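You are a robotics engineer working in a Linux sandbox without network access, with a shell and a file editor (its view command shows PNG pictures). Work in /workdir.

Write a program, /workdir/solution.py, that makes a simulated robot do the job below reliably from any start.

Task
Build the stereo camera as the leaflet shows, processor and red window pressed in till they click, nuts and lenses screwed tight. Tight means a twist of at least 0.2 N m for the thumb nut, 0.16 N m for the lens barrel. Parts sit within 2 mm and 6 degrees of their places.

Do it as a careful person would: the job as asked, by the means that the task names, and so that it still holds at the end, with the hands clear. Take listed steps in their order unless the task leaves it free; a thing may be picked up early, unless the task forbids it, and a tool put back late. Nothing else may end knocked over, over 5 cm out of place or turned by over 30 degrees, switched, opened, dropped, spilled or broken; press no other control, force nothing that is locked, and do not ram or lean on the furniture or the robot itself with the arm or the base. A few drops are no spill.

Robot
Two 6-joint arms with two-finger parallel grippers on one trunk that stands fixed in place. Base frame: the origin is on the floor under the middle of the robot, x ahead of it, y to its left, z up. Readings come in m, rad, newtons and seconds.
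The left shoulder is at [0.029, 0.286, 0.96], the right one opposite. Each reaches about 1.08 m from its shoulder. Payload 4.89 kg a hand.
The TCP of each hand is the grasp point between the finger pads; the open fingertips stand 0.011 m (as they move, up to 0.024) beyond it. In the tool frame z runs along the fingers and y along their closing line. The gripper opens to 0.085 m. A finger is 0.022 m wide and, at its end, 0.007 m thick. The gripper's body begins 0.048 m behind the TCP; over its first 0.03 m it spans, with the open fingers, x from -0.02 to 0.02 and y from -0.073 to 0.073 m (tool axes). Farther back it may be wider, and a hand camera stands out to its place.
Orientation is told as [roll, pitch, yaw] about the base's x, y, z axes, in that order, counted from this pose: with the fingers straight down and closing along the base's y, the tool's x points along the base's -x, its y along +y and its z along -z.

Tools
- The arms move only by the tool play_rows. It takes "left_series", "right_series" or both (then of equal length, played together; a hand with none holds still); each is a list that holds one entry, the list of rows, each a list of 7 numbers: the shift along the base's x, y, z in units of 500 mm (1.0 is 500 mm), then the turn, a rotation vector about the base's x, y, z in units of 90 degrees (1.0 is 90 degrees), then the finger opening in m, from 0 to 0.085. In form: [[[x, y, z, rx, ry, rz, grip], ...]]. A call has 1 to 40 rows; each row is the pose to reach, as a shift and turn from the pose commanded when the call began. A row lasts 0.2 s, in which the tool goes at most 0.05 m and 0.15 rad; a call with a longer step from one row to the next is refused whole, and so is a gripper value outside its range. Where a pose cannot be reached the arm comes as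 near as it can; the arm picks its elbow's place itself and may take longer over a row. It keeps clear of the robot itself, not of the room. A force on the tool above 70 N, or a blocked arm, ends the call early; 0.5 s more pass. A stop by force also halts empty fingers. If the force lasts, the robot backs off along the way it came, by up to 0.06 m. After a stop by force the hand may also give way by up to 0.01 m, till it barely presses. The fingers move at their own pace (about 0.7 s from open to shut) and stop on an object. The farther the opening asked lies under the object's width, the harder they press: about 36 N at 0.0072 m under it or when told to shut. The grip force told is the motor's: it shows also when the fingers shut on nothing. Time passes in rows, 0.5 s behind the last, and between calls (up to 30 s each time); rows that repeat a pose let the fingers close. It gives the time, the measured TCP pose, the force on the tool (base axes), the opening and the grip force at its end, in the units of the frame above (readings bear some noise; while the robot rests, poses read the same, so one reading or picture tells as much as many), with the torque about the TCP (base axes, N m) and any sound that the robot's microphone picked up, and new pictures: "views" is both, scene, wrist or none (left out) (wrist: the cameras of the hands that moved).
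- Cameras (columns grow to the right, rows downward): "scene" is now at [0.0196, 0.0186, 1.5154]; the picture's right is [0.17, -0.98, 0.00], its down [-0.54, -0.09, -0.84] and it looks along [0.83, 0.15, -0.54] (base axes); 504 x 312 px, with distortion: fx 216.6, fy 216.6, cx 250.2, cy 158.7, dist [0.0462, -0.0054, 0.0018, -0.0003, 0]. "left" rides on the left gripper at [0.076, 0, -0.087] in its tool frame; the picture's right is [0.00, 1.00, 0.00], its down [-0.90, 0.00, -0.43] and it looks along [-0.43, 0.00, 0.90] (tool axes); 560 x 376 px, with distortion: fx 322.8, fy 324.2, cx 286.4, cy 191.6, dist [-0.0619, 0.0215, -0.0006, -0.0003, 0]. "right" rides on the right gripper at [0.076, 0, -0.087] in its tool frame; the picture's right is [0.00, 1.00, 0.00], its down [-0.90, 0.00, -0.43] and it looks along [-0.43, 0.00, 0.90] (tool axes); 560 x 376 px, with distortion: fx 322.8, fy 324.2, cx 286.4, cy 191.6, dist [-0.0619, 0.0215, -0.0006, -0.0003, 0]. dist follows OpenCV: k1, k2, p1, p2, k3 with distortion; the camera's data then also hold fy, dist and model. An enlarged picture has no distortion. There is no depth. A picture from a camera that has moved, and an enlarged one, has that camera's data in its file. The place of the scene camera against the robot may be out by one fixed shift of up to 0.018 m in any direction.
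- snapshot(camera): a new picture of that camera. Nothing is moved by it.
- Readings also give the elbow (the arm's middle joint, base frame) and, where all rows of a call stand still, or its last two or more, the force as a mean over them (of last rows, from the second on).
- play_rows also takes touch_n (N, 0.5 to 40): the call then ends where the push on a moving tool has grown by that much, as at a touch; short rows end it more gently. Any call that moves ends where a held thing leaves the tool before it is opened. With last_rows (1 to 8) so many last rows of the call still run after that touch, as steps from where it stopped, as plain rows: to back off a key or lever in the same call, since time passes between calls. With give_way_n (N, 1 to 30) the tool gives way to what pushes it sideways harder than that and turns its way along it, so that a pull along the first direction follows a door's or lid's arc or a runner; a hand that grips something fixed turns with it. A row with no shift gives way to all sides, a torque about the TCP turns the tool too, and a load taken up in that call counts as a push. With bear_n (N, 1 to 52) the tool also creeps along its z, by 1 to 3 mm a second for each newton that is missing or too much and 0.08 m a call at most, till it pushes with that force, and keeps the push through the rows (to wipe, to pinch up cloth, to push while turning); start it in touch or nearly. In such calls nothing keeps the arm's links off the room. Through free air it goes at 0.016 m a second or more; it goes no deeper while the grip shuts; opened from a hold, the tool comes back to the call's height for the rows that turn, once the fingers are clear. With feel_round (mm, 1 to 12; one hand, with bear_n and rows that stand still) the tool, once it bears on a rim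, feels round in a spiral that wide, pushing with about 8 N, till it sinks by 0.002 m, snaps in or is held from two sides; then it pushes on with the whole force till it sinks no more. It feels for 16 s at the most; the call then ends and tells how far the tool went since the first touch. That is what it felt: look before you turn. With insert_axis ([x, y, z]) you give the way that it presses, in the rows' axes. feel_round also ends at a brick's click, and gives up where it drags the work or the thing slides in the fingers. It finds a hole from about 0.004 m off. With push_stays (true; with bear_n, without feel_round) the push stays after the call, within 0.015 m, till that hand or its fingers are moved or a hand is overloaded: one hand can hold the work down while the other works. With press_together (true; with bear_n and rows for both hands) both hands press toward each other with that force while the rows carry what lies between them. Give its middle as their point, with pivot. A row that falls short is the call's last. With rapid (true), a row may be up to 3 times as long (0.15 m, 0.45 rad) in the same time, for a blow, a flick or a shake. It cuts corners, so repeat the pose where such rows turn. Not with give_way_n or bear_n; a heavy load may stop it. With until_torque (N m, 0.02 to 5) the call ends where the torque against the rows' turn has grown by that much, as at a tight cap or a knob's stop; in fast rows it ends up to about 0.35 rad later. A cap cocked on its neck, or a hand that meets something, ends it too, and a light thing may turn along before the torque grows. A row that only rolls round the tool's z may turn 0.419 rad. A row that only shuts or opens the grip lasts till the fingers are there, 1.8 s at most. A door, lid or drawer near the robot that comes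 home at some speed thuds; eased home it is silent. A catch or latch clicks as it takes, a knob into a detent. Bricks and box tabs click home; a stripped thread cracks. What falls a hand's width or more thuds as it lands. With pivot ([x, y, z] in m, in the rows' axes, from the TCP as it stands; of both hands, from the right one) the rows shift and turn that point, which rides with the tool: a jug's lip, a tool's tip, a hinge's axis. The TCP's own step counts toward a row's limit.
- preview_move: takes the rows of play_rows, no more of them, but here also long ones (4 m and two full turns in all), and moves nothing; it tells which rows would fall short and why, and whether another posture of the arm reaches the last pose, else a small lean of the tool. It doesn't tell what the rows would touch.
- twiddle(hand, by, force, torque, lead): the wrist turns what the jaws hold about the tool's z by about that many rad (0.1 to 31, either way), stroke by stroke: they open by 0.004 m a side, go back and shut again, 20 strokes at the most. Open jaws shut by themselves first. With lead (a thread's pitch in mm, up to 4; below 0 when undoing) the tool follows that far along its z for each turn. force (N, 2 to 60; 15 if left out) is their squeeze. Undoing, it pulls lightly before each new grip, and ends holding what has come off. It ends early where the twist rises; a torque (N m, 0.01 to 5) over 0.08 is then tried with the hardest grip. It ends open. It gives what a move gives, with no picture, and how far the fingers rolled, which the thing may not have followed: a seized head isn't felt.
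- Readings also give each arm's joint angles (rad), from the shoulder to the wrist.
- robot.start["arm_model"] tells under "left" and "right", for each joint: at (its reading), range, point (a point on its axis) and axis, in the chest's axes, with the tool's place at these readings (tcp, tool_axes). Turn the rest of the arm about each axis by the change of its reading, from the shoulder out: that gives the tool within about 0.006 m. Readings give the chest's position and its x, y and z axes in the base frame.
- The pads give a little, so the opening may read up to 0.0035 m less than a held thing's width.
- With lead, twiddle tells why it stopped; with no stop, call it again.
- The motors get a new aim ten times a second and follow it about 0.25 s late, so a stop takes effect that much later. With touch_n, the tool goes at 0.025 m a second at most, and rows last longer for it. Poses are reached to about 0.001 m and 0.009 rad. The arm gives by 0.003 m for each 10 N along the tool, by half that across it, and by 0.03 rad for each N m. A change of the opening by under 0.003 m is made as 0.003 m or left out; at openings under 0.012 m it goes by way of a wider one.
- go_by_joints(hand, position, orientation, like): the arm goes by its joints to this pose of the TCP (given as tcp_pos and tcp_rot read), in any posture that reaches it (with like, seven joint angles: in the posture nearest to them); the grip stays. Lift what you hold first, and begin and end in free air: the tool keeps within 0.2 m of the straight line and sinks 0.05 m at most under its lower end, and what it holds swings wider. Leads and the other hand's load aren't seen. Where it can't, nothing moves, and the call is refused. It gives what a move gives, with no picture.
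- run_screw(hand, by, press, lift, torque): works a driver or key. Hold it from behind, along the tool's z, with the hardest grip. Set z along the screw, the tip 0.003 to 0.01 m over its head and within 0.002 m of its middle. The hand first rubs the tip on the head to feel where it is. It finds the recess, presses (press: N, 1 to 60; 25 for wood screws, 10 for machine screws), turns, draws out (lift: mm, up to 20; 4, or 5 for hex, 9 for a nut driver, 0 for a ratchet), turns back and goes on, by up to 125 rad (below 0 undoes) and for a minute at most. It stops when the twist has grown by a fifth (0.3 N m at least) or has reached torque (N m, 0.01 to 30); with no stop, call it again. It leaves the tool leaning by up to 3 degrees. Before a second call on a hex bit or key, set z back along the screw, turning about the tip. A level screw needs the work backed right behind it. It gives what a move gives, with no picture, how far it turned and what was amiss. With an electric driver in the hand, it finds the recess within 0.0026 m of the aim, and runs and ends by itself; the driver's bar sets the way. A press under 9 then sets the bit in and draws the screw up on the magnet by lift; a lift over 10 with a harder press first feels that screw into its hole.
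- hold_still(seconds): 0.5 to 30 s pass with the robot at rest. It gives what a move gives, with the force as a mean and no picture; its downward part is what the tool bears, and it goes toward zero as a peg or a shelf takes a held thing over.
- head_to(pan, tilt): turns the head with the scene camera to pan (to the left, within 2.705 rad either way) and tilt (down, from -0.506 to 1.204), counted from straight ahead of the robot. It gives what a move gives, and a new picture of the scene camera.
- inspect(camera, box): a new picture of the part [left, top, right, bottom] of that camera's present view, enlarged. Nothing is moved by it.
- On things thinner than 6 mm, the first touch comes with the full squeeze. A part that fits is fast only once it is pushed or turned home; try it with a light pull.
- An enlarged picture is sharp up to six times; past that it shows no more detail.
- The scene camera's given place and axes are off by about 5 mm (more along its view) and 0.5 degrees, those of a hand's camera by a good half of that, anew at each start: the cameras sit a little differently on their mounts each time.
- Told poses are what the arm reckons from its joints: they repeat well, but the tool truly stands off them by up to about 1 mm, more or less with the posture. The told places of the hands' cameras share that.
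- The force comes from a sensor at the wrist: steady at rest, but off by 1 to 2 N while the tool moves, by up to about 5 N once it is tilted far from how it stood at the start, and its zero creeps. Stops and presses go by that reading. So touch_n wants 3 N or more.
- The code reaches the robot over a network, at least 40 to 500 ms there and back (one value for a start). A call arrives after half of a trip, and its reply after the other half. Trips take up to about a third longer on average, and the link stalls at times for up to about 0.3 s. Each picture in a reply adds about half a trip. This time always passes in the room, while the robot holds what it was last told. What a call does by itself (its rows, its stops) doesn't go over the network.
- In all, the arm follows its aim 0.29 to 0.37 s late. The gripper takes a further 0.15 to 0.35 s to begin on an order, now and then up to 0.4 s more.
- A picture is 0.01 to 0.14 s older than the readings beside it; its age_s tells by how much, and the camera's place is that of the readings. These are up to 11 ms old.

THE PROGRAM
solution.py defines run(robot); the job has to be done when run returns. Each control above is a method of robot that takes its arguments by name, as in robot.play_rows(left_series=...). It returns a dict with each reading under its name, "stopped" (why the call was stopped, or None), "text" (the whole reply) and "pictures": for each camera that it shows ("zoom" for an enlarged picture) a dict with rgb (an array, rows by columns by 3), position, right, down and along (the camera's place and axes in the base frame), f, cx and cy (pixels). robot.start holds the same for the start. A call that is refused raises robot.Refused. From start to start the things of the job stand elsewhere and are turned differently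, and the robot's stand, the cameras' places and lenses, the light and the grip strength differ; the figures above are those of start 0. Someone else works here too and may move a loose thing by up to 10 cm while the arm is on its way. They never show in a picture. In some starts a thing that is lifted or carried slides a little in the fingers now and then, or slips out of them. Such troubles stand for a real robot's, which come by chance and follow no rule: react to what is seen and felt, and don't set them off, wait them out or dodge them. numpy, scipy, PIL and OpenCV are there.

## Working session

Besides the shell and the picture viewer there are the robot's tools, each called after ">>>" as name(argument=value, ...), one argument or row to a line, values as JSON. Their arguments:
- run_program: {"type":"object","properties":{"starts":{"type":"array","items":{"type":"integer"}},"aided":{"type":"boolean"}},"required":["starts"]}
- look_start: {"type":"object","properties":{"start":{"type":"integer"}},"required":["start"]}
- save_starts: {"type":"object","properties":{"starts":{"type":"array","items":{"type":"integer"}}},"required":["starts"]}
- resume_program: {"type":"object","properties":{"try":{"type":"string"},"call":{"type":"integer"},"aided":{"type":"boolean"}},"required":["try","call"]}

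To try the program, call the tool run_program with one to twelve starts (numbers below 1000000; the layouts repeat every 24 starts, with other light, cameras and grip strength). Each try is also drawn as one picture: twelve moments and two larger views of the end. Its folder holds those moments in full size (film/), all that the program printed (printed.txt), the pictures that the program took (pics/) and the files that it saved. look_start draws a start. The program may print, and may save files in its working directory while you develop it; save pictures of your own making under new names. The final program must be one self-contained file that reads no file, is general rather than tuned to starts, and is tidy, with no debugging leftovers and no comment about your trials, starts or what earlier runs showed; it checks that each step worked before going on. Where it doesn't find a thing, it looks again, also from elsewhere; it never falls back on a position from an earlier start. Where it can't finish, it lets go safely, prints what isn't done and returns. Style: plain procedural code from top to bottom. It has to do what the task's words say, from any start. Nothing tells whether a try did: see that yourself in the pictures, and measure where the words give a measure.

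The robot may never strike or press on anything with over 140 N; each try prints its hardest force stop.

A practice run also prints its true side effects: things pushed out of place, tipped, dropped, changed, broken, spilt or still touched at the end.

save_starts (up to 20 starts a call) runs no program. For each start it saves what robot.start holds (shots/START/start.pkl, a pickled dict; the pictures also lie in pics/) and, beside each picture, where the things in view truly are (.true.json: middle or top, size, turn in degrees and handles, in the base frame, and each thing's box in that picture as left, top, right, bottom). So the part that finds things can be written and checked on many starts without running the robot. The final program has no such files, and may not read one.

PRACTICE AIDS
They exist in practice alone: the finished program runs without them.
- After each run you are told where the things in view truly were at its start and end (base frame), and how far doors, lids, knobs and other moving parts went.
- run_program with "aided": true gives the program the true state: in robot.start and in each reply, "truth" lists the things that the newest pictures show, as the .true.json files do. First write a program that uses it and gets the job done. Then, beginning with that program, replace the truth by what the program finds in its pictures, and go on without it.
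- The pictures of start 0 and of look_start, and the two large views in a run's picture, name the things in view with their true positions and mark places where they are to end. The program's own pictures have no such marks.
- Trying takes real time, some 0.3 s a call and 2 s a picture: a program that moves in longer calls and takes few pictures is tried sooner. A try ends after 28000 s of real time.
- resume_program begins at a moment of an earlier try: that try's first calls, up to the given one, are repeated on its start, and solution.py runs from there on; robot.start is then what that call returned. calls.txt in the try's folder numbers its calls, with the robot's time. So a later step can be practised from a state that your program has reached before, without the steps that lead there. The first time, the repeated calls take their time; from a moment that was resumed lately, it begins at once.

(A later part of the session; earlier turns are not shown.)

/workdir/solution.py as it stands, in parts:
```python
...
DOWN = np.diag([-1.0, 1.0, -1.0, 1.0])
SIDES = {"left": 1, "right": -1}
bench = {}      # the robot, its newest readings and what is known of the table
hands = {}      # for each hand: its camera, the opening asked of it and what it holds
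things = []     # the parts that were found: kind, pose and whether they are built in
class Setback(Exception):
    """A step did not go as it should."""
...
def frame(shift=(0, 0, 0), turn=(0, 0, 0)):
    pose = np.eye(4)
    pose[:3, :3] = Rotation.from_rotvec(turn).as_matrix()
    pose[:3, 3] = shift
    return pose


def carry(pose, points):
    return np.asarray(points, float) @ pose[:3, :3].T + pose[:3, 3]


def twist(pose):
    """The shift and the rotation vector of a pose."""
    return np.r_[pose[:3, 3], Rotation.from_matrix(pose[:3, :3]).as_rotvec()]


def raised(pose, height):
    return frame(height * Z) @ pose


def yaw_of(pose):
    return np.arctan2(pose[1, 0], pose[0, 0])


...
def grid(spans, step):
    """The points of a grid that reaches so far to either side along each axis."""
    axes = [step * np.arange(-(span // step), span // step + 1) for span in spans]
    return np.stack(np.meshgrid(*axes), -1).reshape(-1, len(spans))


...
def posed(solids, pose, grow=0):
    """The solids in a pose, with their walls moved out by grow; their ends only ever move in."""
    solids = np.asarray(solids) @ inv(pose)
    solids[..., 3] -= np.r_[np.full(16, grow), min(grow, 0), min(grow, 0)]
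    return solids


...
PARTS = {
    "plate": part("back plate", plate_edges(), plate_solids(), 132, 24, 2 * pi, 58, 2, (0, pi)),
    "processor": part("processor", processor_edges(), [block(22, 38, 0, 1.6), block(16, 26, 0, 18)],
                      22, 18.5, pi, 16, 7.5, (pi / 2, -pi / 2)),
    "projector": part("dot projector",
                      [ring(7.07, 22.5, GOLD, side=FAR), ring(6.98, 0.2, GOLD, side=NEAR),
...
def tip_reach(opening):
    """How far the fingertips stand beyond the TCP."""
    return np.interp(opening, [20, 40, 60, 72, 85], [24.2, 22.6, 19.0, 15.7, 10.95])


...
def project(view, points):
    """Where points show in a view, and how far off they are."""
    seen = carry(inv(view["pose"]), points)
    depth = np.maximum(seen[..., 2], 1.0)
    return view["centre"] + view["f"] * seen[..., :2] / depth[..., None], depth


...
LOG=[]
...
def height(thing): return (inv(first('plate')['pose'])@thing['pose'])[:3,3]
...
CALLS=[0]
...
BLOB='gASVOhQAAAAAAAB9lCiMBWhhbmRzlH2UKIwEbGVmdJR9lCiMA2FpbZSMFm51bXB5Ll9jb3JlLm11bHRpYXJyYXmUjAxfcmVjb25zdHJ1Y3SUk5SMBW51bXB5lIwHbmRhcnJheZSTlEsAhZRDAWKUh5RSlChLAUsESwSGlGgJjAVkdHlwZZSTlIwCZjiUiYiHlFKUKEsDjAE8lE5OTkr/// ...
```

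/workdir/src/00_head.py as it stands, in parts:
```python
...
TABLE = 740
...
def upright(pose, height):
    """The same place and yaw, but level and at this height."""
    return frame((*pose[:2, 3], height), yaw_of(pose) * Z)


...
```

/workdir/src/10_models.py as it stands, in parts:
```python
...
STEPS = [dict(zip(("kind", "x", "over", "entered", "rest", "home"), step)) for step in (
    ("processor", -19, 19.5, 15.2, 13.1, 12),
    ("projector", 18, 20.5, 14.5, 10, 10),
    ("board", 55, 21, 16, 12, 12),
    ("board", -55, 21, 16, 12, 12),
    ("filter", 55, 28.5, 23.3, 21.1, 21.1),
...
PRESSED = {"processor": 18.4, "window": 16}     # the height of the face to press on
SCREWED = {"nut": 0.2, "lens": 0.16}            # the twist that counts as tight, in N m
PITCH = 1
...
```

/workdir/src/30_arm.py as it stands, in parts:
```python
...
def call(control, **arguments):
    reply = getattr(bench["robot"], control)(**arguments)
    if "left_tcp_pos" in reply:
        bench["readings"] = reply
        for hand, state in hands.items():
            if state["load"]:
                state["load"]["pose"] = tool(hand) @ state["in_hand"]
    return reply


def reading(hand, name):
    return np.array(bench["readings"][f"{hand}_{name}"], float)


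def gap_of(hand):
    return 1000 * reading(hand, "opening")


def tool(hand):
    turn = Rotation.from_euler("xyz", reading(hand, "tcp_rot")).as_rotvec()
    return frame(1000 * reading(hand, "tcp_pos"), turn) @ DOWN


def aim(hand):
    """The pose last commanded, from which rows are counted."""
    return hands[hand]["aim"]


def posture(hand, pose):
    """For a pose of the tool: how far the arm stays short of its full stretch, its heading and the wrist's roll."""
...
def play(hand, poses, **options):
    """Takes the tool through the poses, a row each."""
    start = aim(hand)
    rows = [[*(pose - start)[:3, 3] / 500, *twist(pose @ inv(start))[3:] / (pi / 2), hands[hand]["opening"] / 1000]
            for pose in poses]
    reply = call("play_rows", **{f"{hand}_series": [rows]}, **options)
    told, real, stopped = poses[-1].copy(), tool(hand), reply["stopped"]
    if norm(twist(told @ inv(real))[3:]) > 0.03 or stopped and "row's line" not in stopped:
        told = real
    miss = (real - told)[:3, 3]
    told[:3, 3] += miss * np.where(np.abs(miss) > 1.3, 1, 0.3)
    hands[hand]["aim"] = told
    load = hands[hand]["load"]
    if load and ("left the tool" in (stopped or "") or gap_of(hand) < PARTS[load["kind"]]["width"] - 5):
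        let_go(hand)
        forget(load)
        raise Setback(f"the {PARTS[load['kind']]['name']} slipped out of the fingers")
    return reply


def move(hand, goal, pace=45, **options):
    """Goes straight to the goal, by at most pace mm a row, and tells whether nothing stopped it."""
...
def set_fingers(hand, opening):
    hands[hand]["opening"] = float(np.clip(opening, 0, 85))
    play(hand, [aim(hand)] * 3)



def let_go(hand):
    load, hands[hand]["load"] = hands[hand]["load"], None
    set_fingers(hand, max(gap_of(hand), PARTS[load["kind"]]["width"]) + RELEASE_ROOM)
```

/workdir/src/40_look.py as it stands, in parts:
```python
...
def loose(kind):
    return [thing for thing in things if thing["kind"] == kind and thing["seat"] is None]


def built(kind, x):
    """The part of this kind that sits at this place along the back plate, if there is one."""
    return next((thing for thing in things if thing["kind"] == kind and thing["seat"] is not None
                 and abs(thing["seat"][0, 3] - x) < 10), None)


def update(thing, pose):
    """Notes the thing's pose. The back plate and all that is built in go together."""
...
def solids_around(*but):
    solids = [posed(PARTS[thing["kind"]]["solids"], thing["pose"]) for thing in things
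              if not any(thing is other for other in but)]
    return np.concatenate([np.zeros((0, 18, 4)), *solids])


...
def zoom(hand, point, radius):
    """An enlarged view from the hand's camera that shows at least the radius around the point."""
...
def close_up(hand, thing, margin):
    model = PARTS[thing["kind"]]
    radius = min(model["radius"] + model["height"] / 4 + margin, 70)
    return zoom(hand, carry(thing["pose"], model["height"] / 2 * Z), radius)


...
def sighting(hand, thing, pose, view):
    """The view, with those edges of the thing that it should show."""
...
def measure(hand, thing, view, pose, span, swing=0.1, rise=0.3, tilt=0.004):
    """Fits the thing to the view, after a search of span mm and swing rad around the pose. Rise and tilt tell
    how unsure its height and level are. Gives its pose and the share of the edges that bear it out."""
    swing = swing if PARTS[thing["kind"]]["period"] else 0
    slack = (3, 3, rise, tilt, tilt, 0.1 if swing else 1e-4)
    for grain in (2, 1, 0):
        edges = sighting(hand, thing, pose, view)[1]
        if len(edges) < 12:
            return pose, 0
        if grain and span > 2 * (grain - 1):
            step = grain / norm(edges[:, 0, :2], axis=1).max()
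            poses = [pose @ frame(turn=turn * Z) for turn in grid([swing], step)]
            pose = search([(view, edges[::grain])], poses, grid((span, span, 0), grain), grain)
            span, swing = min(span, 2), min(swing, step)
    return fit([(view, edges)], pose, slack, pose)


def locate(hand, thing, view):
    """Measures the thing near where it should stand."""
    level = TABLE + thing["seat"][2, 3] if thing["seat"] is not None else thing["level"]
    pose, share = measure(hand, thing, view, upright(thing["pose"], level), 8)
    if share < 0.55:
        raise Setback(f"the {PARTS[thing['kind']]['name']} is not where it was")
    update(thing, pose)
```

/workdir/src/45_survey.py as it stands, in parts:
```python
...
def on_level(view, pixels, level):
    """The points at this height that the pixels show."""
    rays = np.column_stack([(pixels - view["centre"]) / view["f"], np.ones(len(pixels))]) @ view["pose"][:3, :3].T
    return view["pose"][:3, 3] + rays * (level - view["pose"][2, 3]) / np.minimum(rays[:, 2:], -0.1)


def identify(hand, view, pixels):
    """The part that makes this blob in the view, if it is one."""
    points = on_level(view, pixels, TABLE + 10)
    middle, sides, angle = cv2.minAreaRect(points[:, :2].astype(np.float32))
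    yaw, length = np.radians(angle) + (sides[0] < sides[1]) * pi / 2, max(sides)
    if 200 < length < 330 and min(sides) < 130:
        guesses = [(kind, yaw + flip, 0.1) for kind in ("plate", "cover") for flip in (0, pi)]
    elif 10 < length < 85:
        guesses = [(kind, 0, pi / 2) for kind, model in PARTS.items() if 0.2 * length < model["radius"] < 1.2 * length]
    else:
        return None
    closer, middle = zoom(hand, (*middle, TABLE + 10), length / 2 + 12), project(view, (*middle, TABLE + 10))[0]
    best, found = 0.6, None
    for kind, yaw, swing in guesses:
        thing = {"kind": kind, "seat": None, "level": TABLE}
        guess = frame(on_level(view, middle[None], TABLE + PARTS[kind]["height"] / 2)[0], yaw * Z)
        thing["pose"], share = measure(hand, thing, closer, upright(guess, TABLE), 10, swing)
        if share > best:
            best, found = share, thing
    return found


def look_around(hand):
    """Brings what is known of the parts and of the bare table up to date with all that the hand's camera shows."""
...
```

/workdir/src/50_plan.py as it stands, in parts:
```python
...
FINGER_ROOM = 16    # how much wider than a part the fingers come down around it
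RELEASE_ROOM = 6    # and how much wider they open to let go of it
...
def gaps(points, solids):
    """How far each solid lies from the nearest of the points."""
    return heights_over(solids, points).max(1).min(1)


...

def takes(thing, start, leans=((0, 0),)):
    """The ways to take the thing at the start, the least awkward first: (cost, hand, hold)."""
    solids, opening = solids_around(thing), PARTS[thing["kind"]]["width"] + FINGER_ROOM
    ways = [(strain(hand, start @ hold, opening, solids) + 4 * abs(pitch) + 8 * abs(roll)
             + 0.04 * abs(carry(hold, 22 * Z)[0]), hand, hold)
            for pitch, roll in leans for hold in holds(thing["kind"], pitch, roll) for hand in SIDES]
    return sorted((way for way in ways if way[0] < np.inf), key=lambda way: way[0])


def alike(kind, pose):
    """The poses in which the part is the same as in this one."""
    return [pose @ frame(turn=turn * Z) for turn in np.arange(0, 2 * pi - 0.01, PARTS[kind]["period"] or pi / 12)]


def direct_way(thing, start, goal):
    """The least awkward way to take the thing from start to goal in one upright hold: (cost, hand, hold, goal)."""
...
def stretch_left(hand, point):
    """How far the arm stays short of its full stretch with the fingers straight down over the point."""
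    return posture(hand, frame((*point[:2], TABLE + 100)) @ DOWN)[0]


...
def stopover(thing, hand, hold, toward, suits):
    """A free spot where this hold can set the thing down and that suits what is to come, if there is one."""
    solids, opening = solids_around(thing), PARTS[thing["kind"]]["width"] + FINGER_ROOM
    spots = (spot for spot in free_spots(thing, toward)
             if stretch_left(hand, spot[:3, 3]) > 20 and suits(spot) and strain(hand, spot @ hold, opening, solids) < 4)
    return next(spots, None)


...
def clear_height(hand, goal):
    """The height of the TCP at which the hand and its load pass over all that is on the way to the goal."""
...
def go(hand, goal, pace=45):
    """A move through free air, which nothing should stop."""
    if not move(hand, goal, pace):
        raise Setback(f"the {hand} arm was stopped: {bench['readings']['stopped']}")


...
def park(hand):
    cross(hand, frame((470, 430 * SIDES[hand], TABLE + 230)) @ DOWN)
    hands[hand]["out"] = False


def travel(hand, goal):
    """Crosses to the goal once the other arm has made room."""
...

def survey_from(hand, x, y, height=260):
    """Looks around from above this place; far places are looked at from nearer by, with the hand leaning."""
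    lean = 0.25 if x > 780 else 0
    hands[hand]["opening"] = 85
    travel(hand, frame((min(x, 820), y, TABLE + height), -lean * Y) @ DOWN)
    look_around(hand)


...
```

```bash
cd /workdir; python3 - <<'E'
p='src/40_look.py'; s=open(p).read()
s=s.replace('''    for grain in (2, 1, 0):
        edges = sighting(hand, thing, pose, view)[1]
        if len(edges) < 12:
            return pose, 0
        if grain and span > 2 * (grain - 1):
''','''    for grain in (4, 2, 1, 0):
        edges = sighting(hand, thing, pose, view)[1]
        if len(edges) < 12:
            return pose, 0
        if grain and span > grain ** 2 - 2:
''').replace("span, swing = min(span, 2), min(swing, step)","span, swing = min(span, grain), min(swing, step)")
s=s.replace('''def locate(hand, thing, view):
    """Measures the thing near where it should stand."""
    level = TABLE + thing["seat"][2, 3] if thing["seat"] is not None else thing["level"]
    pose, share = measure(hand, thing, view, upright(thing["pose"], level), 8)
    if share < 0.55:
        raise Setback(f"the {PARTS[thing['kind']]['name']} is not where it was")
    update(thing, pose)
''','''def locate(hand, thing, view, span=8, swing=0.1):
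    """Measures the thing near where it should stand, and tells whether it is there."""
    level = TABLE + thing["seat"][2, 3] if thing["seat"] is not None else thing["level"]
    pose, share = measure(hand, thing, view, upright(thing["pose"], level), span, swing)
    if share > 0.55:
        update(thing, pose)
    return share > 0.55
''')
open(p,'w').write(s)
p='src/30_arm.py'; s=open(p).read()
s=s.replace('''    reply = getattr(bench["robot"], control)(**arguments)
''','''    try:
        reply = getattr(bench["robot"], control)(**arguments)
    except bench["robot"].Refused as refusal:
        raise Setback(f"{control} was refused: {refusal}")
    sounds = reply["text"].partition("heard:")[2]
    bench["clicked"] |= "snap" in sounds or "click" in sounds
''')
s=s.replace('''def let_go(hand):
    load, hands[hand]["load"] = hands[hand]["load"], None
    set_fingers(hand, max(gap_of(hand), PARTS[load["kind"]]["width"]) + RELEASE_ROOM)
''','''def let_go(hand, room):
    load, hands[hand]["load"] = hands[hand]["load"], None
    set_fingers(hand, PARTS[load["kind"]]["width"] + room)


def bear(hand, force):
    """Pushes along the fingers with this force for a moment."""
    play(hand, [aim(hand)] * 10, bear_n=force)


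def roll_of(hand):
    return posture(hand, tool(hand))[2]


def spin(hand, point, end, step=0.4, lead=0, **options):
    """Rolls the wrist to the end, with the fingers straight down and the TCP at the point, which rises by the
    lead for each turn. Tells whether nothing stopped it."""
    start, heading = roll_of(hand), posture(hand, frame(point) @ DOWN)[1]
    rolls = np.r_[np.linspace(start, end, int(abs(end - start) / step) + 2)[1:], end]
    poses = [frame(point + lead * (roll - start) / (2 * pi) * Z, (heading + roll) * Z) @ DOWN for roll in rolls]
    for rows in np.array_split(np.array(poses), int(abs(end - start) / 2.9) + 1):
        if play(hand, rows, **options)["stopped"]:
            return False
    return True
''').replace("        let_go(hand)\n","        let_go(hand, FINGER_ROOM)\n")
open(p,'w').write(s)
p='src/50_plan.py'; s=open(p).read()
s=s.replace('''def takes(thing, start, leans=((0, 0),)):
    """The ways to take the thing at the start, the least awkward first: (cost, hand, hold)."""
    solids, opening = solids_around(thing), PARTS[thing["kind"]]["width"] + FINGER_ROOM
''','''def takes(thing, start, room=FINGER_ROOM, leans=((0, 0),)):
    """The ways to take the thing at the start, the least awkward first: (cost, hand, hold)."""
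    solids, opening = solids_around(thing), PARTS[thing["kind"]]["width"] + room
''')
s=s.replace('''def alike(kind, pose):''','''def leaning_takes(thing):
    rolls = (0, 0.15, -0.15, 0.3, -0.3) if thing["kind"] in ("cover", "processor") else (0,)
    return takes(thing, thing["pose"], leans=[(pitch, roll) for pitch in grid([0.61], 0.15)[:, 0] for roll in rolls])


def alike(kind, pose):''')
open(p,'w').write(s)
E
cat > src/60_handle.py <<'E'
# ---------------------------------------------------------------- Taking and putting down

def name_of(thing):
    return PARTS[thing["kind"]]["name"]


def pick(hand, thing, hold):
    """Measures the thing from above, grips it and notes how it sits in the fingers."""
    model = PARTS[thing["kind"]]
    hands[hand]["opening"] = model["width"] + FINGER_ROOM
    travel(hand, raised(thing["pose"] @ hold, model["height"] + 10))
    if not locate(hand, thing, close_up(hand, thing, 14)):
        forget(thing)
        raise Setback(f"the {model['name']} is not where it was")
    goal = thing["pose"] @ hold
    go(hand, raised(goal, model["height"]))
    if not move(hand, goal, 4, touch_n=6):
        forget(thing)
        raise Setback(f"the fingers met something beside the {model['name']}")
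    set_fingers(hand, 0)
    if not -2.5 < gap_of(hand) - model["width"] < 7:
        forget(thing)
        raise Setback(f"the fingers missed the {model['name']}")
    pose, share = measure(hand, thing, close_up(hand, thing, 3), thing["pose"], 3, 0.05, 0.2)
    if share > 0.4:
        thing["pose"] = pose
    hands[hand].update(load=thing, in_hand=inv(tool(hand)) @ thing["pose"], share=max(share, 0.5))


def check_hold(hand):
    thing = hands[hand]["load"]
    pose, share = measure(hand, thing, close_up(hand, thing, 3), thing["pose"], 2, 0.03, tilt=0.01)
    slide = twist(inv(thing["pose"]) @ pose)
    if norm(slide[:3]) > 0.6 or norm(slide[3:]) > 0.02 or share < 0.65 * hands[hand]["share"]:
        raise Setback(f"the {name_of(thing)} has slid in the fingers")


def set_down(hand, spot):
    thing = hands[hand]["load"]
    travel(hand, raised(spot @ inv(hands[hand]["in_hand"]), 12))
    move(hand, raised(aim(hand), -18), 1.5, touch_n=4)
    let_go(hand, FINGER_ROOM)
    thing.update(pose=upright(thing["pose"], TABLE), level=TABLE)


def relay(thing, toward, suits=lambda spot: True):
    """Moves the thing to a free spot on the table that suits, and tells whether there was a way to."""
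    options = takes(thing, thing["pose"])[:1] or leaning_takes(thing)[:8]
    for _, hand, hold in options:
        spot = stopover(thing, hand, hold, toward, suits)
        if spot is not None:
            pick(hand, thing, hold)
            set_down(hand, spot)
            return True
    return False


def make_room(thing, pose):
    """Moves the loose part that stands nearest to the thing, in this pose, out of the way."""
    solids = posed(PARTS[thing["kind"]]["solids"], pose)[:, :16]
    others = [(gaps(carry(other["pose"], PARTS[other["kind"]]["edges"][:, 0]), solids).min(), other)
              for other in things if other is not thing and other["seat"] is None]
    gap, other = min(others, key=lambda entry: entry[0], default=(np.inf, None))
    if gap > 60 or not relay(other, other["pose"][:3, 3], lambda spot: norm((spot - other["pose"])[:3, 3]) > 50):
        raise Setback(f"neither hand can get at the {name_of(thing)} or its place")


def find(kind):
    """The loose parts of this kind; if none is known, the table is searched again from other places."""
    for shift in (0, 70, -70):
        if not loose(kind):
            survey(shift, kind)
    if not loose(kind):
        raise Setback(f"no {PARTS[kind]['name']} is to be seen")
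    return loose(kind)


def fetch(kind, goal):
    """Takes up a part of this kind with a hand and hold that can put it at the goal. Where it stands too far
    for that, it is first brought nearer. Gives the hand and the pose, alike to the goal, to put the part in."""
    for _ in range(4):
        ways = [(direct_way(thing, thing["pose"], goal), thing) for thing in find(kind)]
        (cost, hand, hold, end), thing = min(ways, key=lambda way: (way[0][0], norm((way[1]["pose"] - goal)[:3, 3])))
        if cost < np.inf:
            pick(hand, thing, hold)
            return hand, end
        able = {hand for end in alike(kind, goal)[:2] for _, hand, _ in takes(thing, end, RELEASE_ROOM)}
        if not able:
            make_room(thing, goal)
        elif not relay(thing, goal[:3, 3], lambda spot: any(stretch_left(hand, spot[:3, 3]) > 25 for hand in able)):
            make_room(thing, thing["pose"])
    raise Setback(f"no way was found to bring the {PARTS[kind]['name']} to its place")


E
cat > src/70_build.py <<'E'
# ---------------------------------------------------------------- Building in

NUDGES = ((0, 0, 0), (0.7, 0, 0), (-0.7, 0, 0), (0, 0.7, 0), (0, -0.7, 0))


def base_of(step):
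    """The part that this step's part goes into."""
    if step["kind"] == "filter":
        return built("board", step["x"])
    return built("cover" if step["kind"] in ("window", "lens") else "plate", 0)


def height_of(thing):
    return thing["pose"][2, 3] - TABLE


def sight_place(hand, step, end):
    """Holds the part just beside its place, so that the camera can measure what it goes into."""
    over = raised(end, step["over"] - step["rest"] + 15) @ inv(hands[hand]["in_hand"])
    if step["kind"] == "cover":
        inward = np.sign(end[:3, 1] @ (hands[hand]["shoulder"] - end[:3, 3])) * end[:3, 1]
        aside, point, radius = frame(80 * inward) @ over @ frame(-45 * X), carry(over, 70 * X), 90
    else:
        aside, point, radius = over @ frame(-(PARTS[step["kind"]]["radius"] + 18) * X), end[:3, 3], 42
    travel(hand, raised(aside, max(0, clear_height(hand, aside) - aside[2, 3])))
    if not locate(hand, base_of(step), zoom(hand, (*point[:2], end[2, 3]), radius)):
        bench["astray"] = True
        raise Setback(f"the {name_of(base_of(step))} is not where it was")


def insert(step):
    """Brings the step's part, lowers it into its place by feel and lets go. Gives the hand, which stays there."""
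    hand, end = fetch(step["kind"], bench["work"] @ frame((step["x"], 0, step["rest"])))
    thing, seat = hands[hand]["load"], inv(bench["work"]) @ end
    sight_place(hand, step, end)
    check_hold(hand)
    for nudge in NUDGES:
        goal = upright(bench["work"] @ frame(nudge) @ seat, TABLE + step["rest"]) @ inv(hands[hand]["in_hand"])
        goal = upright(goal @ DOWN, goal[2, 3]) @ DOWN
        over = raised(goal, step["over"] - step["rest"])
        go(hand, raised(over, max(aim(hand)[2, 3] - over[2, 3], 3)), 18)
        if move(hand, raised(over, 3), 4, touch_n=6):
            move(hand, over, 4, touch_n=6)
        check_hold(hand)
        move(hand, raised(goal, -2), 1.2, touch_n=4)
        if height_of(thing) > step["rest"] + 1:
            bear(hand, 8)
        if height_of(thing) < step["entered"]:
            let_go(hand, RELEASE_ROOM)
            thing["seat"] = seat
            return hand
        go(hand, raised(aim(hand), over[2, 3] + 3 - aim(hand)[2, 3]), 4)
    raise Setback(f"the {name_of(thing)} does not go into its place")


def confirm(hand, step, height):
    """Lifts the hand and makes sure that the step's part sits in its place, at this height."""
    thing = built(step["kind"], step["x"])
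    model = PARTS[thing["kind"]]
    hands[hand]["opening"] = max(hands[hand]["opening"], model["width"] + RELEASE_ROOM)
    go(hand, raised(aim(hand), model["height"] + 8), 10)
    set_fingers(hand, model["width"] + 30)
    view = zoom(hand, thing["pose"][:3, 3] + model["height"] / 2 * Z, min(model["radius"] + 28, 70))
    if step["kind"] != "cover":
        locate(hand, base_of(step), view, 12)
    place = bench["work"] @ frame((step["x"], 0, height), yaw_of(thing["seat"]) * Z)
    pose, share = measure(hand, thing, view, place, 4, tilt=0.01)
    off = twist(inv(place) @ pose)
    if share < 0.5 or norm(off[:3]) > 1.6 or norm(off[3:]) > 0.07:
        forget(thing)
        raise Setback(f"the {model['name']} does not sit right")
    thing.update(pose=pose, seat=upright(inv(bench["work"]) @ pose, height))


def come_over(thing):
    """Brings a hand over a part that is built in, measures it there and gives the hand."""
    model, options = PARTS[thing["kind"]], takes(thing, thing["pose"], RELEASE_ROOM)
    if not options:
        raise Setback(f"neither hand can get at the {model['name']}")
    _, hand, hold = options[0]
    hands[hand]["opening"] = model["width"] + FINGER_ROOM
    travel(hand, raised(thing["pose"] @ hold, model["height"] + 10))
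    if not locate(hand, thing, close_up(hand, thing, 14)):
        forget(thing)
        raise Setback(f"the {model['name']} is no longer in its place")
    return hand


def down_at(hand, point):
    """The tool straight down at the point, turned as it is now."""
    return frame(point, yaw_of(aim(hand) @ DOWN) * Z) @ DOWN


def press(hand, thing):
    """Pushes the part home with the shut fingertips, harder each time, until it clicks."""
    top = down_at(hand, carry(thing["pose"], (PRESSED[thing["kind"]] + tip_reach(0)) * Z))
    set_fingers(hand, 0)
    go(hand, raised(top, 7), 10)
    move(hand, raised(top, -3), 1.2, touch_n=3)
    for force in (26, 36, 46):
        bear(hand, force)
        if bench["clicked"]:
            break
    go(hand, raised(aim(hand), 10), 4)
    if not bench["clicked"]:
        raise Setback(f"the {name_of(thing)} has not clicked")


def stroke(hand, thing, start, end, step, torque):
    """Takes a new grip on the part at the roll start and turns it to the roll end, following its thread.
    Tells whether the twist rose to the torque before that."""
    model = PARTS[thing["kind"]]
    point = carry(thing["pose"], (model["grip_at"] + tip_reach(model["width"])) * Z)
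    if not spin(hand, point, start):
        raise Setback(f"the fingers met something beside the {model['name']}")
    set_fingers(hand, 0)
    if abs(gap_of(hand) - model["width"]) > 2.5:
        raise Setback(f"the fingers missed the {model['name']}")
    spin(hand, point, end, step, PITCH, until_torque=torque)
    stopped = bench["readings"]["stopped"]
    set_fingers(hand, model["width"] + 8)
    if stopped and "torque" not in stopped:
        raise Setback(f"the {hand} arm was stopped: {stopped}")
    return bool(stopped)


def screw(hand, thing, step):
    """Runs the part down its thread, then tightens it slowly so that the camera does not turn along."""
    model = PARTS[thing["kind"]]
    grip = down_at(hand, carry(thing["pose"], (model["grip_at"] + tip_reach(model["width"])) * Z))
    set_fingers(hand, model["width"] + 8)
    go(hand, raised(grip, model["height"]), 10)
    if not move(hand, grip, 4, touch_n=6):
        raise Setback(f"the fingers met something beside the {model['name']}")
    for _ in range(int((step["rest"] - step["home"]) / PITCH) + 7):
        stiff = stroke(hand, thing, 2.7, -2.7, 0.4, 0.1)
        thing["seat"][2, 3] = max(thing["seat"][2, 3] - PITCH * (2.7 - roll_of(hand)) / (2 * pi), step["home"])
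        update(thing, upright(thing["pose"], TABLE + thing["seat"][2, 3]))
        if stiff:
            break
    else:
        raise Setback(f"the {model['name']} does not take the thread")
    reached = 0
    for pace in (0.06, 0.06, 0.12, 0.2, 0.3, 0.3):
        reached += stroke(hand, thing, 0.5, -0.4, pace, SCREWED[thing["kind"]] + 0.05)
        if reached == 2:
            return
    if not reached:
        raise Setback(f"the {model['name']} does not get tight")


def carry_out(step):
    thing = built(step["kind"], step["x"])
    if thing is None:
        bench["clicked"] = False
        hand = insert(step)
        confirm(hand, step, step["rest"])
        thing = built(step["kind"], step["x"])
    else:
        hand = come_over(thing)
    if step["kind"] in PRESSED:
        press(hand, thing)
        confirm(hand, step, step["home"])
    if step["kind"] in SCREWED:
        screw(hand, thing, step)
        confirm(hand, step, step["home"])


# ---------------------------------------------------------------- The job

def set_up(robot):
    bench.update(robot=robot, readings=robot.start, bare=np.zeros(CELLS.shape[:2], bool), clicked=False, astray=False)
    for hand in SIDES:
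        picture = robot.start["pictures"][hand]
        axes = Rotation.from_matrix(np.column_stack([picture["right"], picture["down"], picture["along"]]))
        shoulder = np.add(robot.start["chest position"], robot.start["arm_model"][hand]["point"][0])
        hands[hand] = {"aim": tool(hand), "load": None, "opening": 85, "out": True, "shoulder": 1000 * shoulder,
                       "mount": inv(tool(hand)) @ frame(1000 * np.array(picture["position"]), axes.as_rotvec()),
                       "f": picture["f"], "centre": np.array([picture["cx"], picture["cy"]]),
                       "size": np.array(picture["rgb"].shape[1::-1])}


def look_over_table():
    for hand, side in SIDES.items():
        for y in (300, 200, 100):
            travel(hand, frame((680, side * y, TABLE + 210)) @ DOWN)
            if calibrate(hand):
                break
    survey()


def within_reach(pose):
    """Whether a hand gets to each place on the back plate when it lies so."""
    return all(max(stretch_left(hand, carry(pose, step["x"] * X)) for hand in SIDES) > 12 for step in STEPS)


def lay_out_plate():
    """The camera is built where the back plate lies, unless that is too far off."""
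    plate = find("plate")[0]
    if not within_reach(plate["pose"]) and not relay(plate, plate["pose"][:3, 3], within_reach):
        raise Setback("the back plate cannot be brought within reach")
    plate["seat"] = np.eye(4)
    update(plate, plate["pose"])


def free_hands():
    """Puts what a hand holds down on the table, or opens it from around what is fast."""
    for hand in SIDES:
        load = hands[hand]["load"]
        if load:
            spot = stopover(load, hand, inv(hands[hand]["in_hand"]), load["pose"][:3, 3], lambda spot: True)
            if spot is None:
                raise Setback(f"there is no room to put the {name_of(load)} down")
            set_down(hand, spot)
        elif hands[hand]["opening"] == 0:
            set_fingers(hand, gap_of(hand) + 8)


def take_stock():
    """After a setback: frees the hands and looks again at where it happened."""
    for hand in [hand for hand in SIDES if hands[hand]["out"]]:
        x, y = tool(hand)[:2, 3]
        free_hands()
        if bench["astray"]:
            top = built("cover", 0) or built("plate", 0)
            rise_over(hand, top["pose"][0, 3] - 60, top["pose"][1, 3])
            bench["astray"] = not locate(hand, top, zoom(hand, top["pose"][:3, 3], 240), 110, 0.6)
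        rise_over(hand, x - 60, y)
        look_around(hand)


def persist(action, *arguments):
    """Tries the action again after each setback, and tells whether it came off."""
    for attempt in range(8):
        try:
            if attempt:
                take_stock()
            action(*arguments)
            return True
        except Setback as setback:
            print("Setback:", setback)
    return False


def withdraw():
    free_hands()
    for hand in SIDES:
        park(hand)


def run(robot):
    set_up(robot)
    undone = list(STEPS)
    if persist(look_over_table) and persist(lay_out_plate):
        while undone and persist(carry_out, undone[0]):
            undone.pop(0)
    persist(withdraw)
    if undone:
        print("Not done:", ", ".join(PARTS[step["kind"]]["name"] for step in undone))
    else:
        print("The stereo camera is built.")
E
python3 - <<'E'
p='/workdir/src/50_plan.py'; s=open(p).read()
i=s.index("def survey_from")
s=s[:i]+'''def rise_over(hand, x, y, height=260):
    """Takes the camera high over this place; far places are looked at from nearer by, with the hand leaning."""
    lean = 0.25 if x > 780 else 0
    travel(hand, frame((np.clip(x, 600, 820), y, TABLE + height), -lean * Y) @ DOWN)
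    if hands[hand]["opening"] < 85:
        set_fingers(hand, 85)


def survey(shift=0, wanted=None):
    """Looks over the whole table within reach, or until a part of the wanted kind is found."""
    for hand in sorted(SIDES, key=lambda hand: not hands[hand]["out"]):
        for x, y in ((660, 400), (660, 230), (660, 70), (810, 70), (810, 230), (810, 400)):
            if not loose(wanted):
                rise_over(hand, x - shift / 4, SIDES[hand] * y + shift, 260 + abs(shift) / 2)
                look_around(hand)


'''
open(p,'w').write(s)
E
cat > dev/dbg.py <<'E'


# ---- dev logging
import pickle,time as _time
np.set_printoptions(suppress=True,linewidth=220,precision=2)
SHOT=[0]; CALLS=[0]; LOG=[]; OUT=open('trace.txt','w'); QUIET=[0]
def say(*a): print('[%4.0f c%d]'%(bench['readings']['t'],CALLS[0]),*a,file=OUT,flush=True)
_print=print
def print(*a,**k):
    if 'file' not in k: say('>>>',*a)
    _print(*a,**k)
def overlay(name,view,pts):
    im=(255*(np.clip(view['image'],0,255)/255)**0.75).astype(np.uint8)
    im=cv2.resize(im,None,fx=1.5,fy=1.5,interpolation=cv2.INTER_CUBIC)
    for p in pts: cv2.circle(im,tuple(((p+0.5)*24-8).astype(int)),18,(255,255,0),-1,cv2.LINE_AA,4)
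    cv2.imwrite('v%03d_%s.jpg'%(SHOT[0],name),im[:,:,::-1]); SHOT[0]+=1
def small(v): return dict(v,image=cv2.imencode('.jpg',v['image'].round().astype(np.uint8),[cv2.IMWRITE_JPEG_QUALITY,97,cv2.IMWRITE_JPEG_SAMPLING_FACTOR,cv2.IMWRITE_JPEG_SAMPLING_FACTOR_444])[1])
_measure=measure; TRIED=[]
def measure(hand,thing,view,pose0,*a,**k):
    pose,share=_measure(hand,thing,view,pose0,*a,**k)
    if QUIET[0]: TRIED.append((thing['kind'],share,pose,view)); return pose,share
    d=twist(inv(pose0)@pose); e=sighting(hand,thing,pose,view)[1]
    say('   see',SHOT[0],thing['kind'],'share %.2f n %d'%(share,len(e)),'d',d[:3],np.degrees(d[3:]),'at',pose[:3,3])
    LOG.append(dict(shot=SHOT[0],kind=thing['kind'],hand=hand,view=small(view),pose0=pose0,pose=pose,tool=tool(hand),gap=gap_of(hand),edges=e.astype(np.float32),share=share,args=(a,k),others=[(t['kind'],t['pose'].copy()) for t in things if t is not thing]))
    overlay(thing['kind'],view,project(view,carry(pose,e[:,0]))[0])
    return pose,share
_identify=identify
def identify(hand,view,pixels):
    QUIET[0]=1; TRIED.clear(); r=_identify(hand,view,pixels); QUIET[0]=0
    at=on_level(view,pixels,TABLE+10).mean(0)[:2]
    if TRIED:
        T=sorted(TRIED,key=lambda t:-t[1]); k,s,p,v=T[0]
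        say('  blob',SHOT[0],at.round(),len(pixels),'->',r and r['kind'],r and r['pose'][:2,3],r and '%.0f'%np.degrees(yaw_of(r['pose'])),[(t[0],round(float(t[1]),2)) for t in T[:3]])
        LOG.append(dict(shot=SHOT[0],kind='blob',hand=hand,view=small(v),wide=small(view),pixels=pixels.astype(np.int16),tool=tool(hand),gap=gap_of(hand),tried=[t[:3] for t in T],others=[(t['kind'],t['pose'].copy()) for t in things]))
        overlay('blob_'+k,v,project(v,carry(p,sighting(hand,{'kind':k},p,v)[1][:,0]))[0])
    return r
def st(hand):
    r=bench['readings']; load=hands[hand]['load']
    return 'p %s F %s T %s gap %.1f/%.0f %s %s %s'%(tool(hand)[:3,3],reading(hand,'wrist_force'),reading(hand,'ft_torque'),gap_of(hand),reading(hand,'finger_force'),(r['stopped'] or '')[:80].replace('stopped in ','').replace('the force on the tool changed by as much as was asked','touch'),r['text'].partition('heard:')[2][:40].strip(),'load %s'%(inv(bench['work'])@load['pose'])[:3,3] if load and 'work' in bench else '')
_call=call
def call(control,**a):
    r=_call(control,**a); CALLS[0]+=1
    if control=='play_rows':
        hand='left' if 'left_series' in a else 'right'; o={k:v for k,v in a.items() if 'series' not in k}
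        if r['stopped'] or 'heard' in r['text'] or 'bear_n' in o or 'until_torque' in o: say('     ',hand,o,st(hand),'roll %.2f'%roll_of(hand))
    return r
def traced(name,show=lambda *a:''):
    f=globals()[name]
    def g(*a,**k):
        say(name,show(*a)); t=_time.process_time(); return f(*a,**k)
    globals()[name]=g
traced('pick',lambda hand,t,hold:(hand,t['kind'],t['pose'][:2,3],'lean %.2f'%np.arccos(min(1,-hold[2,2])),'posture',np.array(posture(hand,t['pose']@hold))))
traced('set_down',lambda hand,spot:(hand,spot[:2,3],'%.0f'%np.degrees(yaw_of(spot))))
traced('survey',lambda *a:a); traced('take_stock'); traced('look_around',lambda h:(h,tool(h)[:3,3])); traced('make_room',lambda t,p:t['kind']); traced('confirm',lambda h,s,z:(s['kind'],z))
traced('let_go',lambda h,r:st(h))
_forget=forget
def forget(t): say('forget',t['kind'],t['pose'][:3,3]); _forget(t)
_calibrate=calibrate
def calibrate(hand):
    m=hands[hand]['mount']; r=_calibrate(hand); say('calibrate',hand,r,twist(inv(m)@hands[hand]['mount'])*[1,1,1,1e3,1e3,1e3]); return r
def save(name):
    pickle.dump(dict(hands=hands,things=things,call=CALLS[0],bench={k:v for k,v in bench.items() if k not in ('robot','readings')}),open('state_%s.pkl'%name,'wb'))
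def restore(robot,blob):
    import base64,zlib
    s=pickle.loads(zlib.decompress(base64.b64decode(blob))); bench.update(s['bench'],robot=robot,readings=robot.start); things[:]=s['things']; hands.update(s['hands']); CALLS[0]=s['call']
    if 'left_tcp_pos' not in robot.start:
        bench['readings']=robot.hold_still(seconds=0.5); CALLS[0]+=1
_carry_out=carry_out
def carry_out(step):
    i=[k for k,s in enumerate(STEPS) if s is step][0]
    say('=== step',i,step['kind'],step['x']); save('%02d_c%d'%(i,CALLS[0])); _carry_out(step)
_lay=lay_out_plate
def lay_out_plate():
    say('found',len(things),sorted((t['kind'],*t['pose'][:2,3].round().astype(int).tolist()) for t in things)); cv2.imwrite('bare.png',255*bench['bare'].astype(np.uint8)); save('found_c%d'%CALLS[0]); _lay()
_run=run
def run(robot):
    try:
        if 'BLOB' in globals(): restore(robot,BLOB); body(robot)
        elif 'body' in globals(): set_up(robot); body(robot)
        else: _run(robot)
    finally: say('cpu %.0f'%_time.process_time()); pickle.dump(LOG,open('log.pkl','wb'))
def rest_from(i):
    undone=STEPS[i:]
    while undone and persist(carry_out,undone[0]): undone.pop(0)
    persist(withdraw); print('undone',len(undone))
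E
cat > dev/mk.py <<'E'
# mk.py [clean | BODY.py [state.pkl]]
import sys,base64,glob,pickle,zlib
parts=sorted(glob.glob('/workdir/src/[0-9]*.py'))
s=''.join(open(p).read() for p in parts)
a=sys.argv[1:]
if a!=['clean']:
    s+=open('/workdir/dev/dbg.py').read()
    if a: s+=open(a[0]).read()
    if len(a)>1:
        b=open(a[1],'rb').read(); s+='\nBLOB=%r\n'%base64.b64encode(zlib.compress(b)).decode(); print('call',pickle.loads(b)['call'])
open('/workdir/solution.py','w').write(s)
compile(s,'solution.py','exec')
E
cat > dev/b_survey.py <<'E'
def body(robot):
    persist(look_over_table); persist(lay_out_plate); print(len(things))
E
python3 dev/mk.py dev/b_survey.py; python3 -c "import solution"; python3 -m pyflakes solution.py 2>/dev/null | head
```

```text
(no output)
```

>>> run_program(
  starts=[1,8],
  aided=true,
)

```text
start 1: the program ran to its end; ended at 55 s after 47 calls; force stops 0; side effects: none; picture: runs/023_start1/film.png
truly, at the start (base frame, m): back plate middle [0.824, 0.114, 0.752], turned -92.0 degrees; sensor board middle [0.69, 0.43, 0.747], turned 9.0 degrees; filter cell middle [0.728, 0.194, 0.747], turned 159.0 degrees; sensor board middle [0.851, -0.348, 0.747], turned 51.0 degrees; filter cell middle [0.951, 0.18, 0.747], turned -95.0 degrees; dot projector middle [0.786, -0.074, 0.752], turned -148.0 degrees; front cover middle [0.987, -0.105, 0.757], turned 82.0 degrees; processor module middle [0.879, 0.302, 0.749], turned -22.0 degrees; thumb nut middle [1.026, 0.199, 0.747], turned -89.0 degrees; thumb nut middle [0.738, -0.195, 0.747], turned -108.0 degrees; projector window middle [0.711, -0.121, 0.748], turned -135.0 degrees; lens barrel middle [0.836, 0.474, 0.756], turned -33.0 degrees; lens barrel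 middle [0.706, 0.07, 0.756], turned 74.0 degrees
truly, at the end (base frame, m): back plate middle [0.824, 0.114, 0.752], turned -92.0 degrees; sensor board middle [0.69, 0.43, 0.747], turned 9.0 degrees; filter cell middle [0.728, 0.194, 0.747], turned 159.0 degrees; sensor board middle [0.851, -0.348, 0.747], turned 51.0 degrees; filter cell middle [0.951, 0.18, 0.747], turned -95.0 degrees; dot projector middle [0.786, -0.074, 0.752], turned -148.0 degrees; front cover middle [0.987, -0.105, 0.757], turned 82.0 degrees; processor module middle [0.879, 0.302, 0.749], turned -22.0 degrees; thumb nut middle [1.026, 0.199, 0.747], turned -89.0 degrees; thumb nut middle [0.738, -0.195, 0.747], turned -108.0 degrees; projector window middle [0.711, -0.121, 0.748], turned -135.0 degrees; lens barrel middle [0.836, 0.474, 0.756], turned -33.0 degrees; lens barrel middle [0.706, 0.07, 0.756], turned 74.0 degrees; wooden sleeve middle [0.865, 0.745, 0.808], turned -90.0 degrees
13

start 8: the program ran to its end; ended at 69 s after 47 calls; force stops 0; side effects: none; picture: runs/023_start8/film.png
truly, at the start (base frame, m): back plate middle [0.792, 0.06, 0.752], turned 88.0 degrees; sensor board middle [0.796, 0.305, 0.747], turned 91.0 degrees; filter cell middle [0.782, 0.248, 0.747], turned -80.0 degrees; sensor board middle [0.712, 0.049, 0.747], turned -76.0 degrees; filter cell middle [0.932, -0.122, 0.747], turned 160.0 degrees; dot projector middle [0.761, -0.113, 0.752], turned -24.0 degrees; front cover middle [0.965, 0.091, 0.757], turned -69.0 degrees; processor module middle [0.897, 0.28, 0.749], turned 116.0 degrees; thumb nut middle [0.86, 0.164, 0.747], turned 69.0 degrees; thumb nut middle [0.873, -0.124, 0.747], turned -145.0 degrees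; projector window middle [0.818, -0.293, 0.748], turned 47.0 degrees; lens barrel middle [0.77, 0.416, 0.756], turned 31.0 degrees; lens barrel middle [0.714, -0.063, 0.756], turned 150.0 degrees
truly, at the end (base frame, m): back plate middle [0.792, 0.06, 0.752], turned 88.0 degrees; sensor board middle [0.796, 0.305, 0.747], turned 91.0 degrees; filter cell middle [0.782, 0.248, 0.747], turned -80.0 degrees; sensor board middle [0.712, 0.049, 0.747], turned -76.0 degrees; dot projector middle [0.761, -0.113, 0.752], turned -24.0 degrees; front cover middle [0.965, 0.091, 0.757], turned -69.0 degrees; processor module middle [0.897, 0.28, 0.749], turned 116.0 degrees; thumb nut middle [0.86, 0.164, 0.747], turned 69.0 degrees; thumb nut middle [0.873, -0.124, 0.747], turned -145.0 degrees; projector window middle [0.818, -0.293, 0.748], turned 47.0 degrees; lens barrel middle [0.77, 0.416, 0.756], turned 31.0 degrees; lens barrel middle [0.714, -0.063, 0.756], turned 150.0 degrees; wooden sleeve middle [0.865, 0.695, 0.808], turned -90.0 degrees
13
```

```bash
cd /workdir; ls runs | tail -2; cut -c1-200 runs/023_start1/trace.txt
```

```text
023_start1
023_start8
[   5 c4] calibrate left True [ 0.1  -2.31  2.25  2.58  2.51 -2.27]
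[  11 c8] calibrate right True [ 2.61  2.39  2.09  2.72 -1.05  2.36]
[  11 c8] survey ()
[  14 c9] look_around ('right', array([ 660. , -400.4,  999.9]))
[  14 c11]   blob 0 [ 842. -350.] 768 -> board [ 851.93 -347.74] 51 [('board', 0.98), ('nut', 0.3), ('window', 0.22)]
[  14 c12]   blob 1 [ 710. -122.] 522 -> window [ 710.73 -120.71] -0 [('window', 1.0), ('filter', 0.35), ('nut', 0.3)]
[  14 c13]   blob 2 [ 739. -193.] 316 -> nut [ 738.32 -194.97] -0 [('nut', 0.99), ('window', 0.19), ('filter', 0.16)]
[  14 c14]   blob 3 [787. -72.] 311 -> None None None [('lens', 0.21), ('filter', 0.19), ('window', 0.17)]
[  19 c15] look_around ('right', array([ 659.7, -229.6, 1000.4]))
[  19 c17]   blob 4 [787. -73.] 244 -> projector [786.26 -73.64] -0 [('projector', 1.0), ('filter', 0.23), ('lens', 0.19)]
[  22 c18] look_around ('right', array([ 660.3,  -70.1, 1000.1]))
[  22 c20]   blob 5 [ 990. -107.] 5296 -> cover [ 987.   -104.41] 82 [('cover', 0.88), ('cover', 0.72), ('plate', 0.14)]
[  22 c21]   blob 6 [709.  74.] 856 -> lens [706.28  70.41] 0 [('lens', 0.96), ('nut', 0.31), ('window', 0.19)]
[  22 c22]   blob 7 [727. 192.] 325 -> filter [728.54 194.68] -0 [('filter', 1.0), ('window', 0.28), ('projector', 0.2)]
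[  27 c23] look_around ('right', array([810.2, -69.6, 999.9]))
[  27 c25]   blob 8 [947. 178.] 275 -> filter [950.52 180.59] -0 [('filter', 1.0), ('window', 0.27), ('projector', 0.19)]
[  27 c26]   blob 9 [1028.  202.] 168 -> nut [1025.26  198.73] -0 [('nut', 0.99), ('lens', 0.17), ('window', 0.16)]
[  30 c27] look_around ('right', array([ 810.2, -230.2, 1000. ]))
[  33 c29] look_around ('right', array([ 809.4, -399.9, 1000.1]))
[  39 c32] look_around ('left', array([ 660.6,  399.8, 1000.3]))
[  39 c34]   blob 10 [686. 429.] 1313 -> board [689.69 429.8 ] 9 [('board', 0.99), ('nut', 0.59), ('window', 0.33)]
[  39 c35]   blob 11 [841. 475.] 615 -> lens [835.54 473.67] -0 [('lens', 0.96), ('nut', 0.23), ('window', 0.18)]
[  39 c36]   blob 12 [874. 302.] 562 -> processor [878.39 301.9 ] -22 [('processor', 0.94), ('filter', 0.25), ('lens', 0.18)]
[  43 c37] look_around ('left', array([659.9, 229.9, 999.6]))
[  46 c39] look_around ('left', array([ 659.8,   70.1, 1000.1]))
[  48 c41] look_around ('left', array([809.6,  70.3, 999.9]))
[  48 c43]   blob 13 [820. 112.] 14984 -> plate [822.49 113.05] -92 [('plate', 0.97), ('plate', 0.67), ('cover', 0.13)]
[  52 c44] look_around ('left', array([ 809.7,  229.8, 1000. ]))
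[  54 c46] look_around ('left', array([ 809.7,  400.5, 1000.3]))
[  54 c47] found 13 [('board', 690, 430), ('board', 852, -348), ('cover', 987, -104), ('filter', 729, 195), ('filter', 951, 181), ('lens', 706, 70), ('lens', 836, 474), ('nut', 738, -195), ('nut', 102
[  54 c47] >>> 13
[  54 c47] cpu 10
```

```bash
cd /workdir; sed -i 's/best, found = 0.6, None/best, found = 0.65, None/' src/45_survey.py; python3 dev/mk.py
```

```text
(no output)
```

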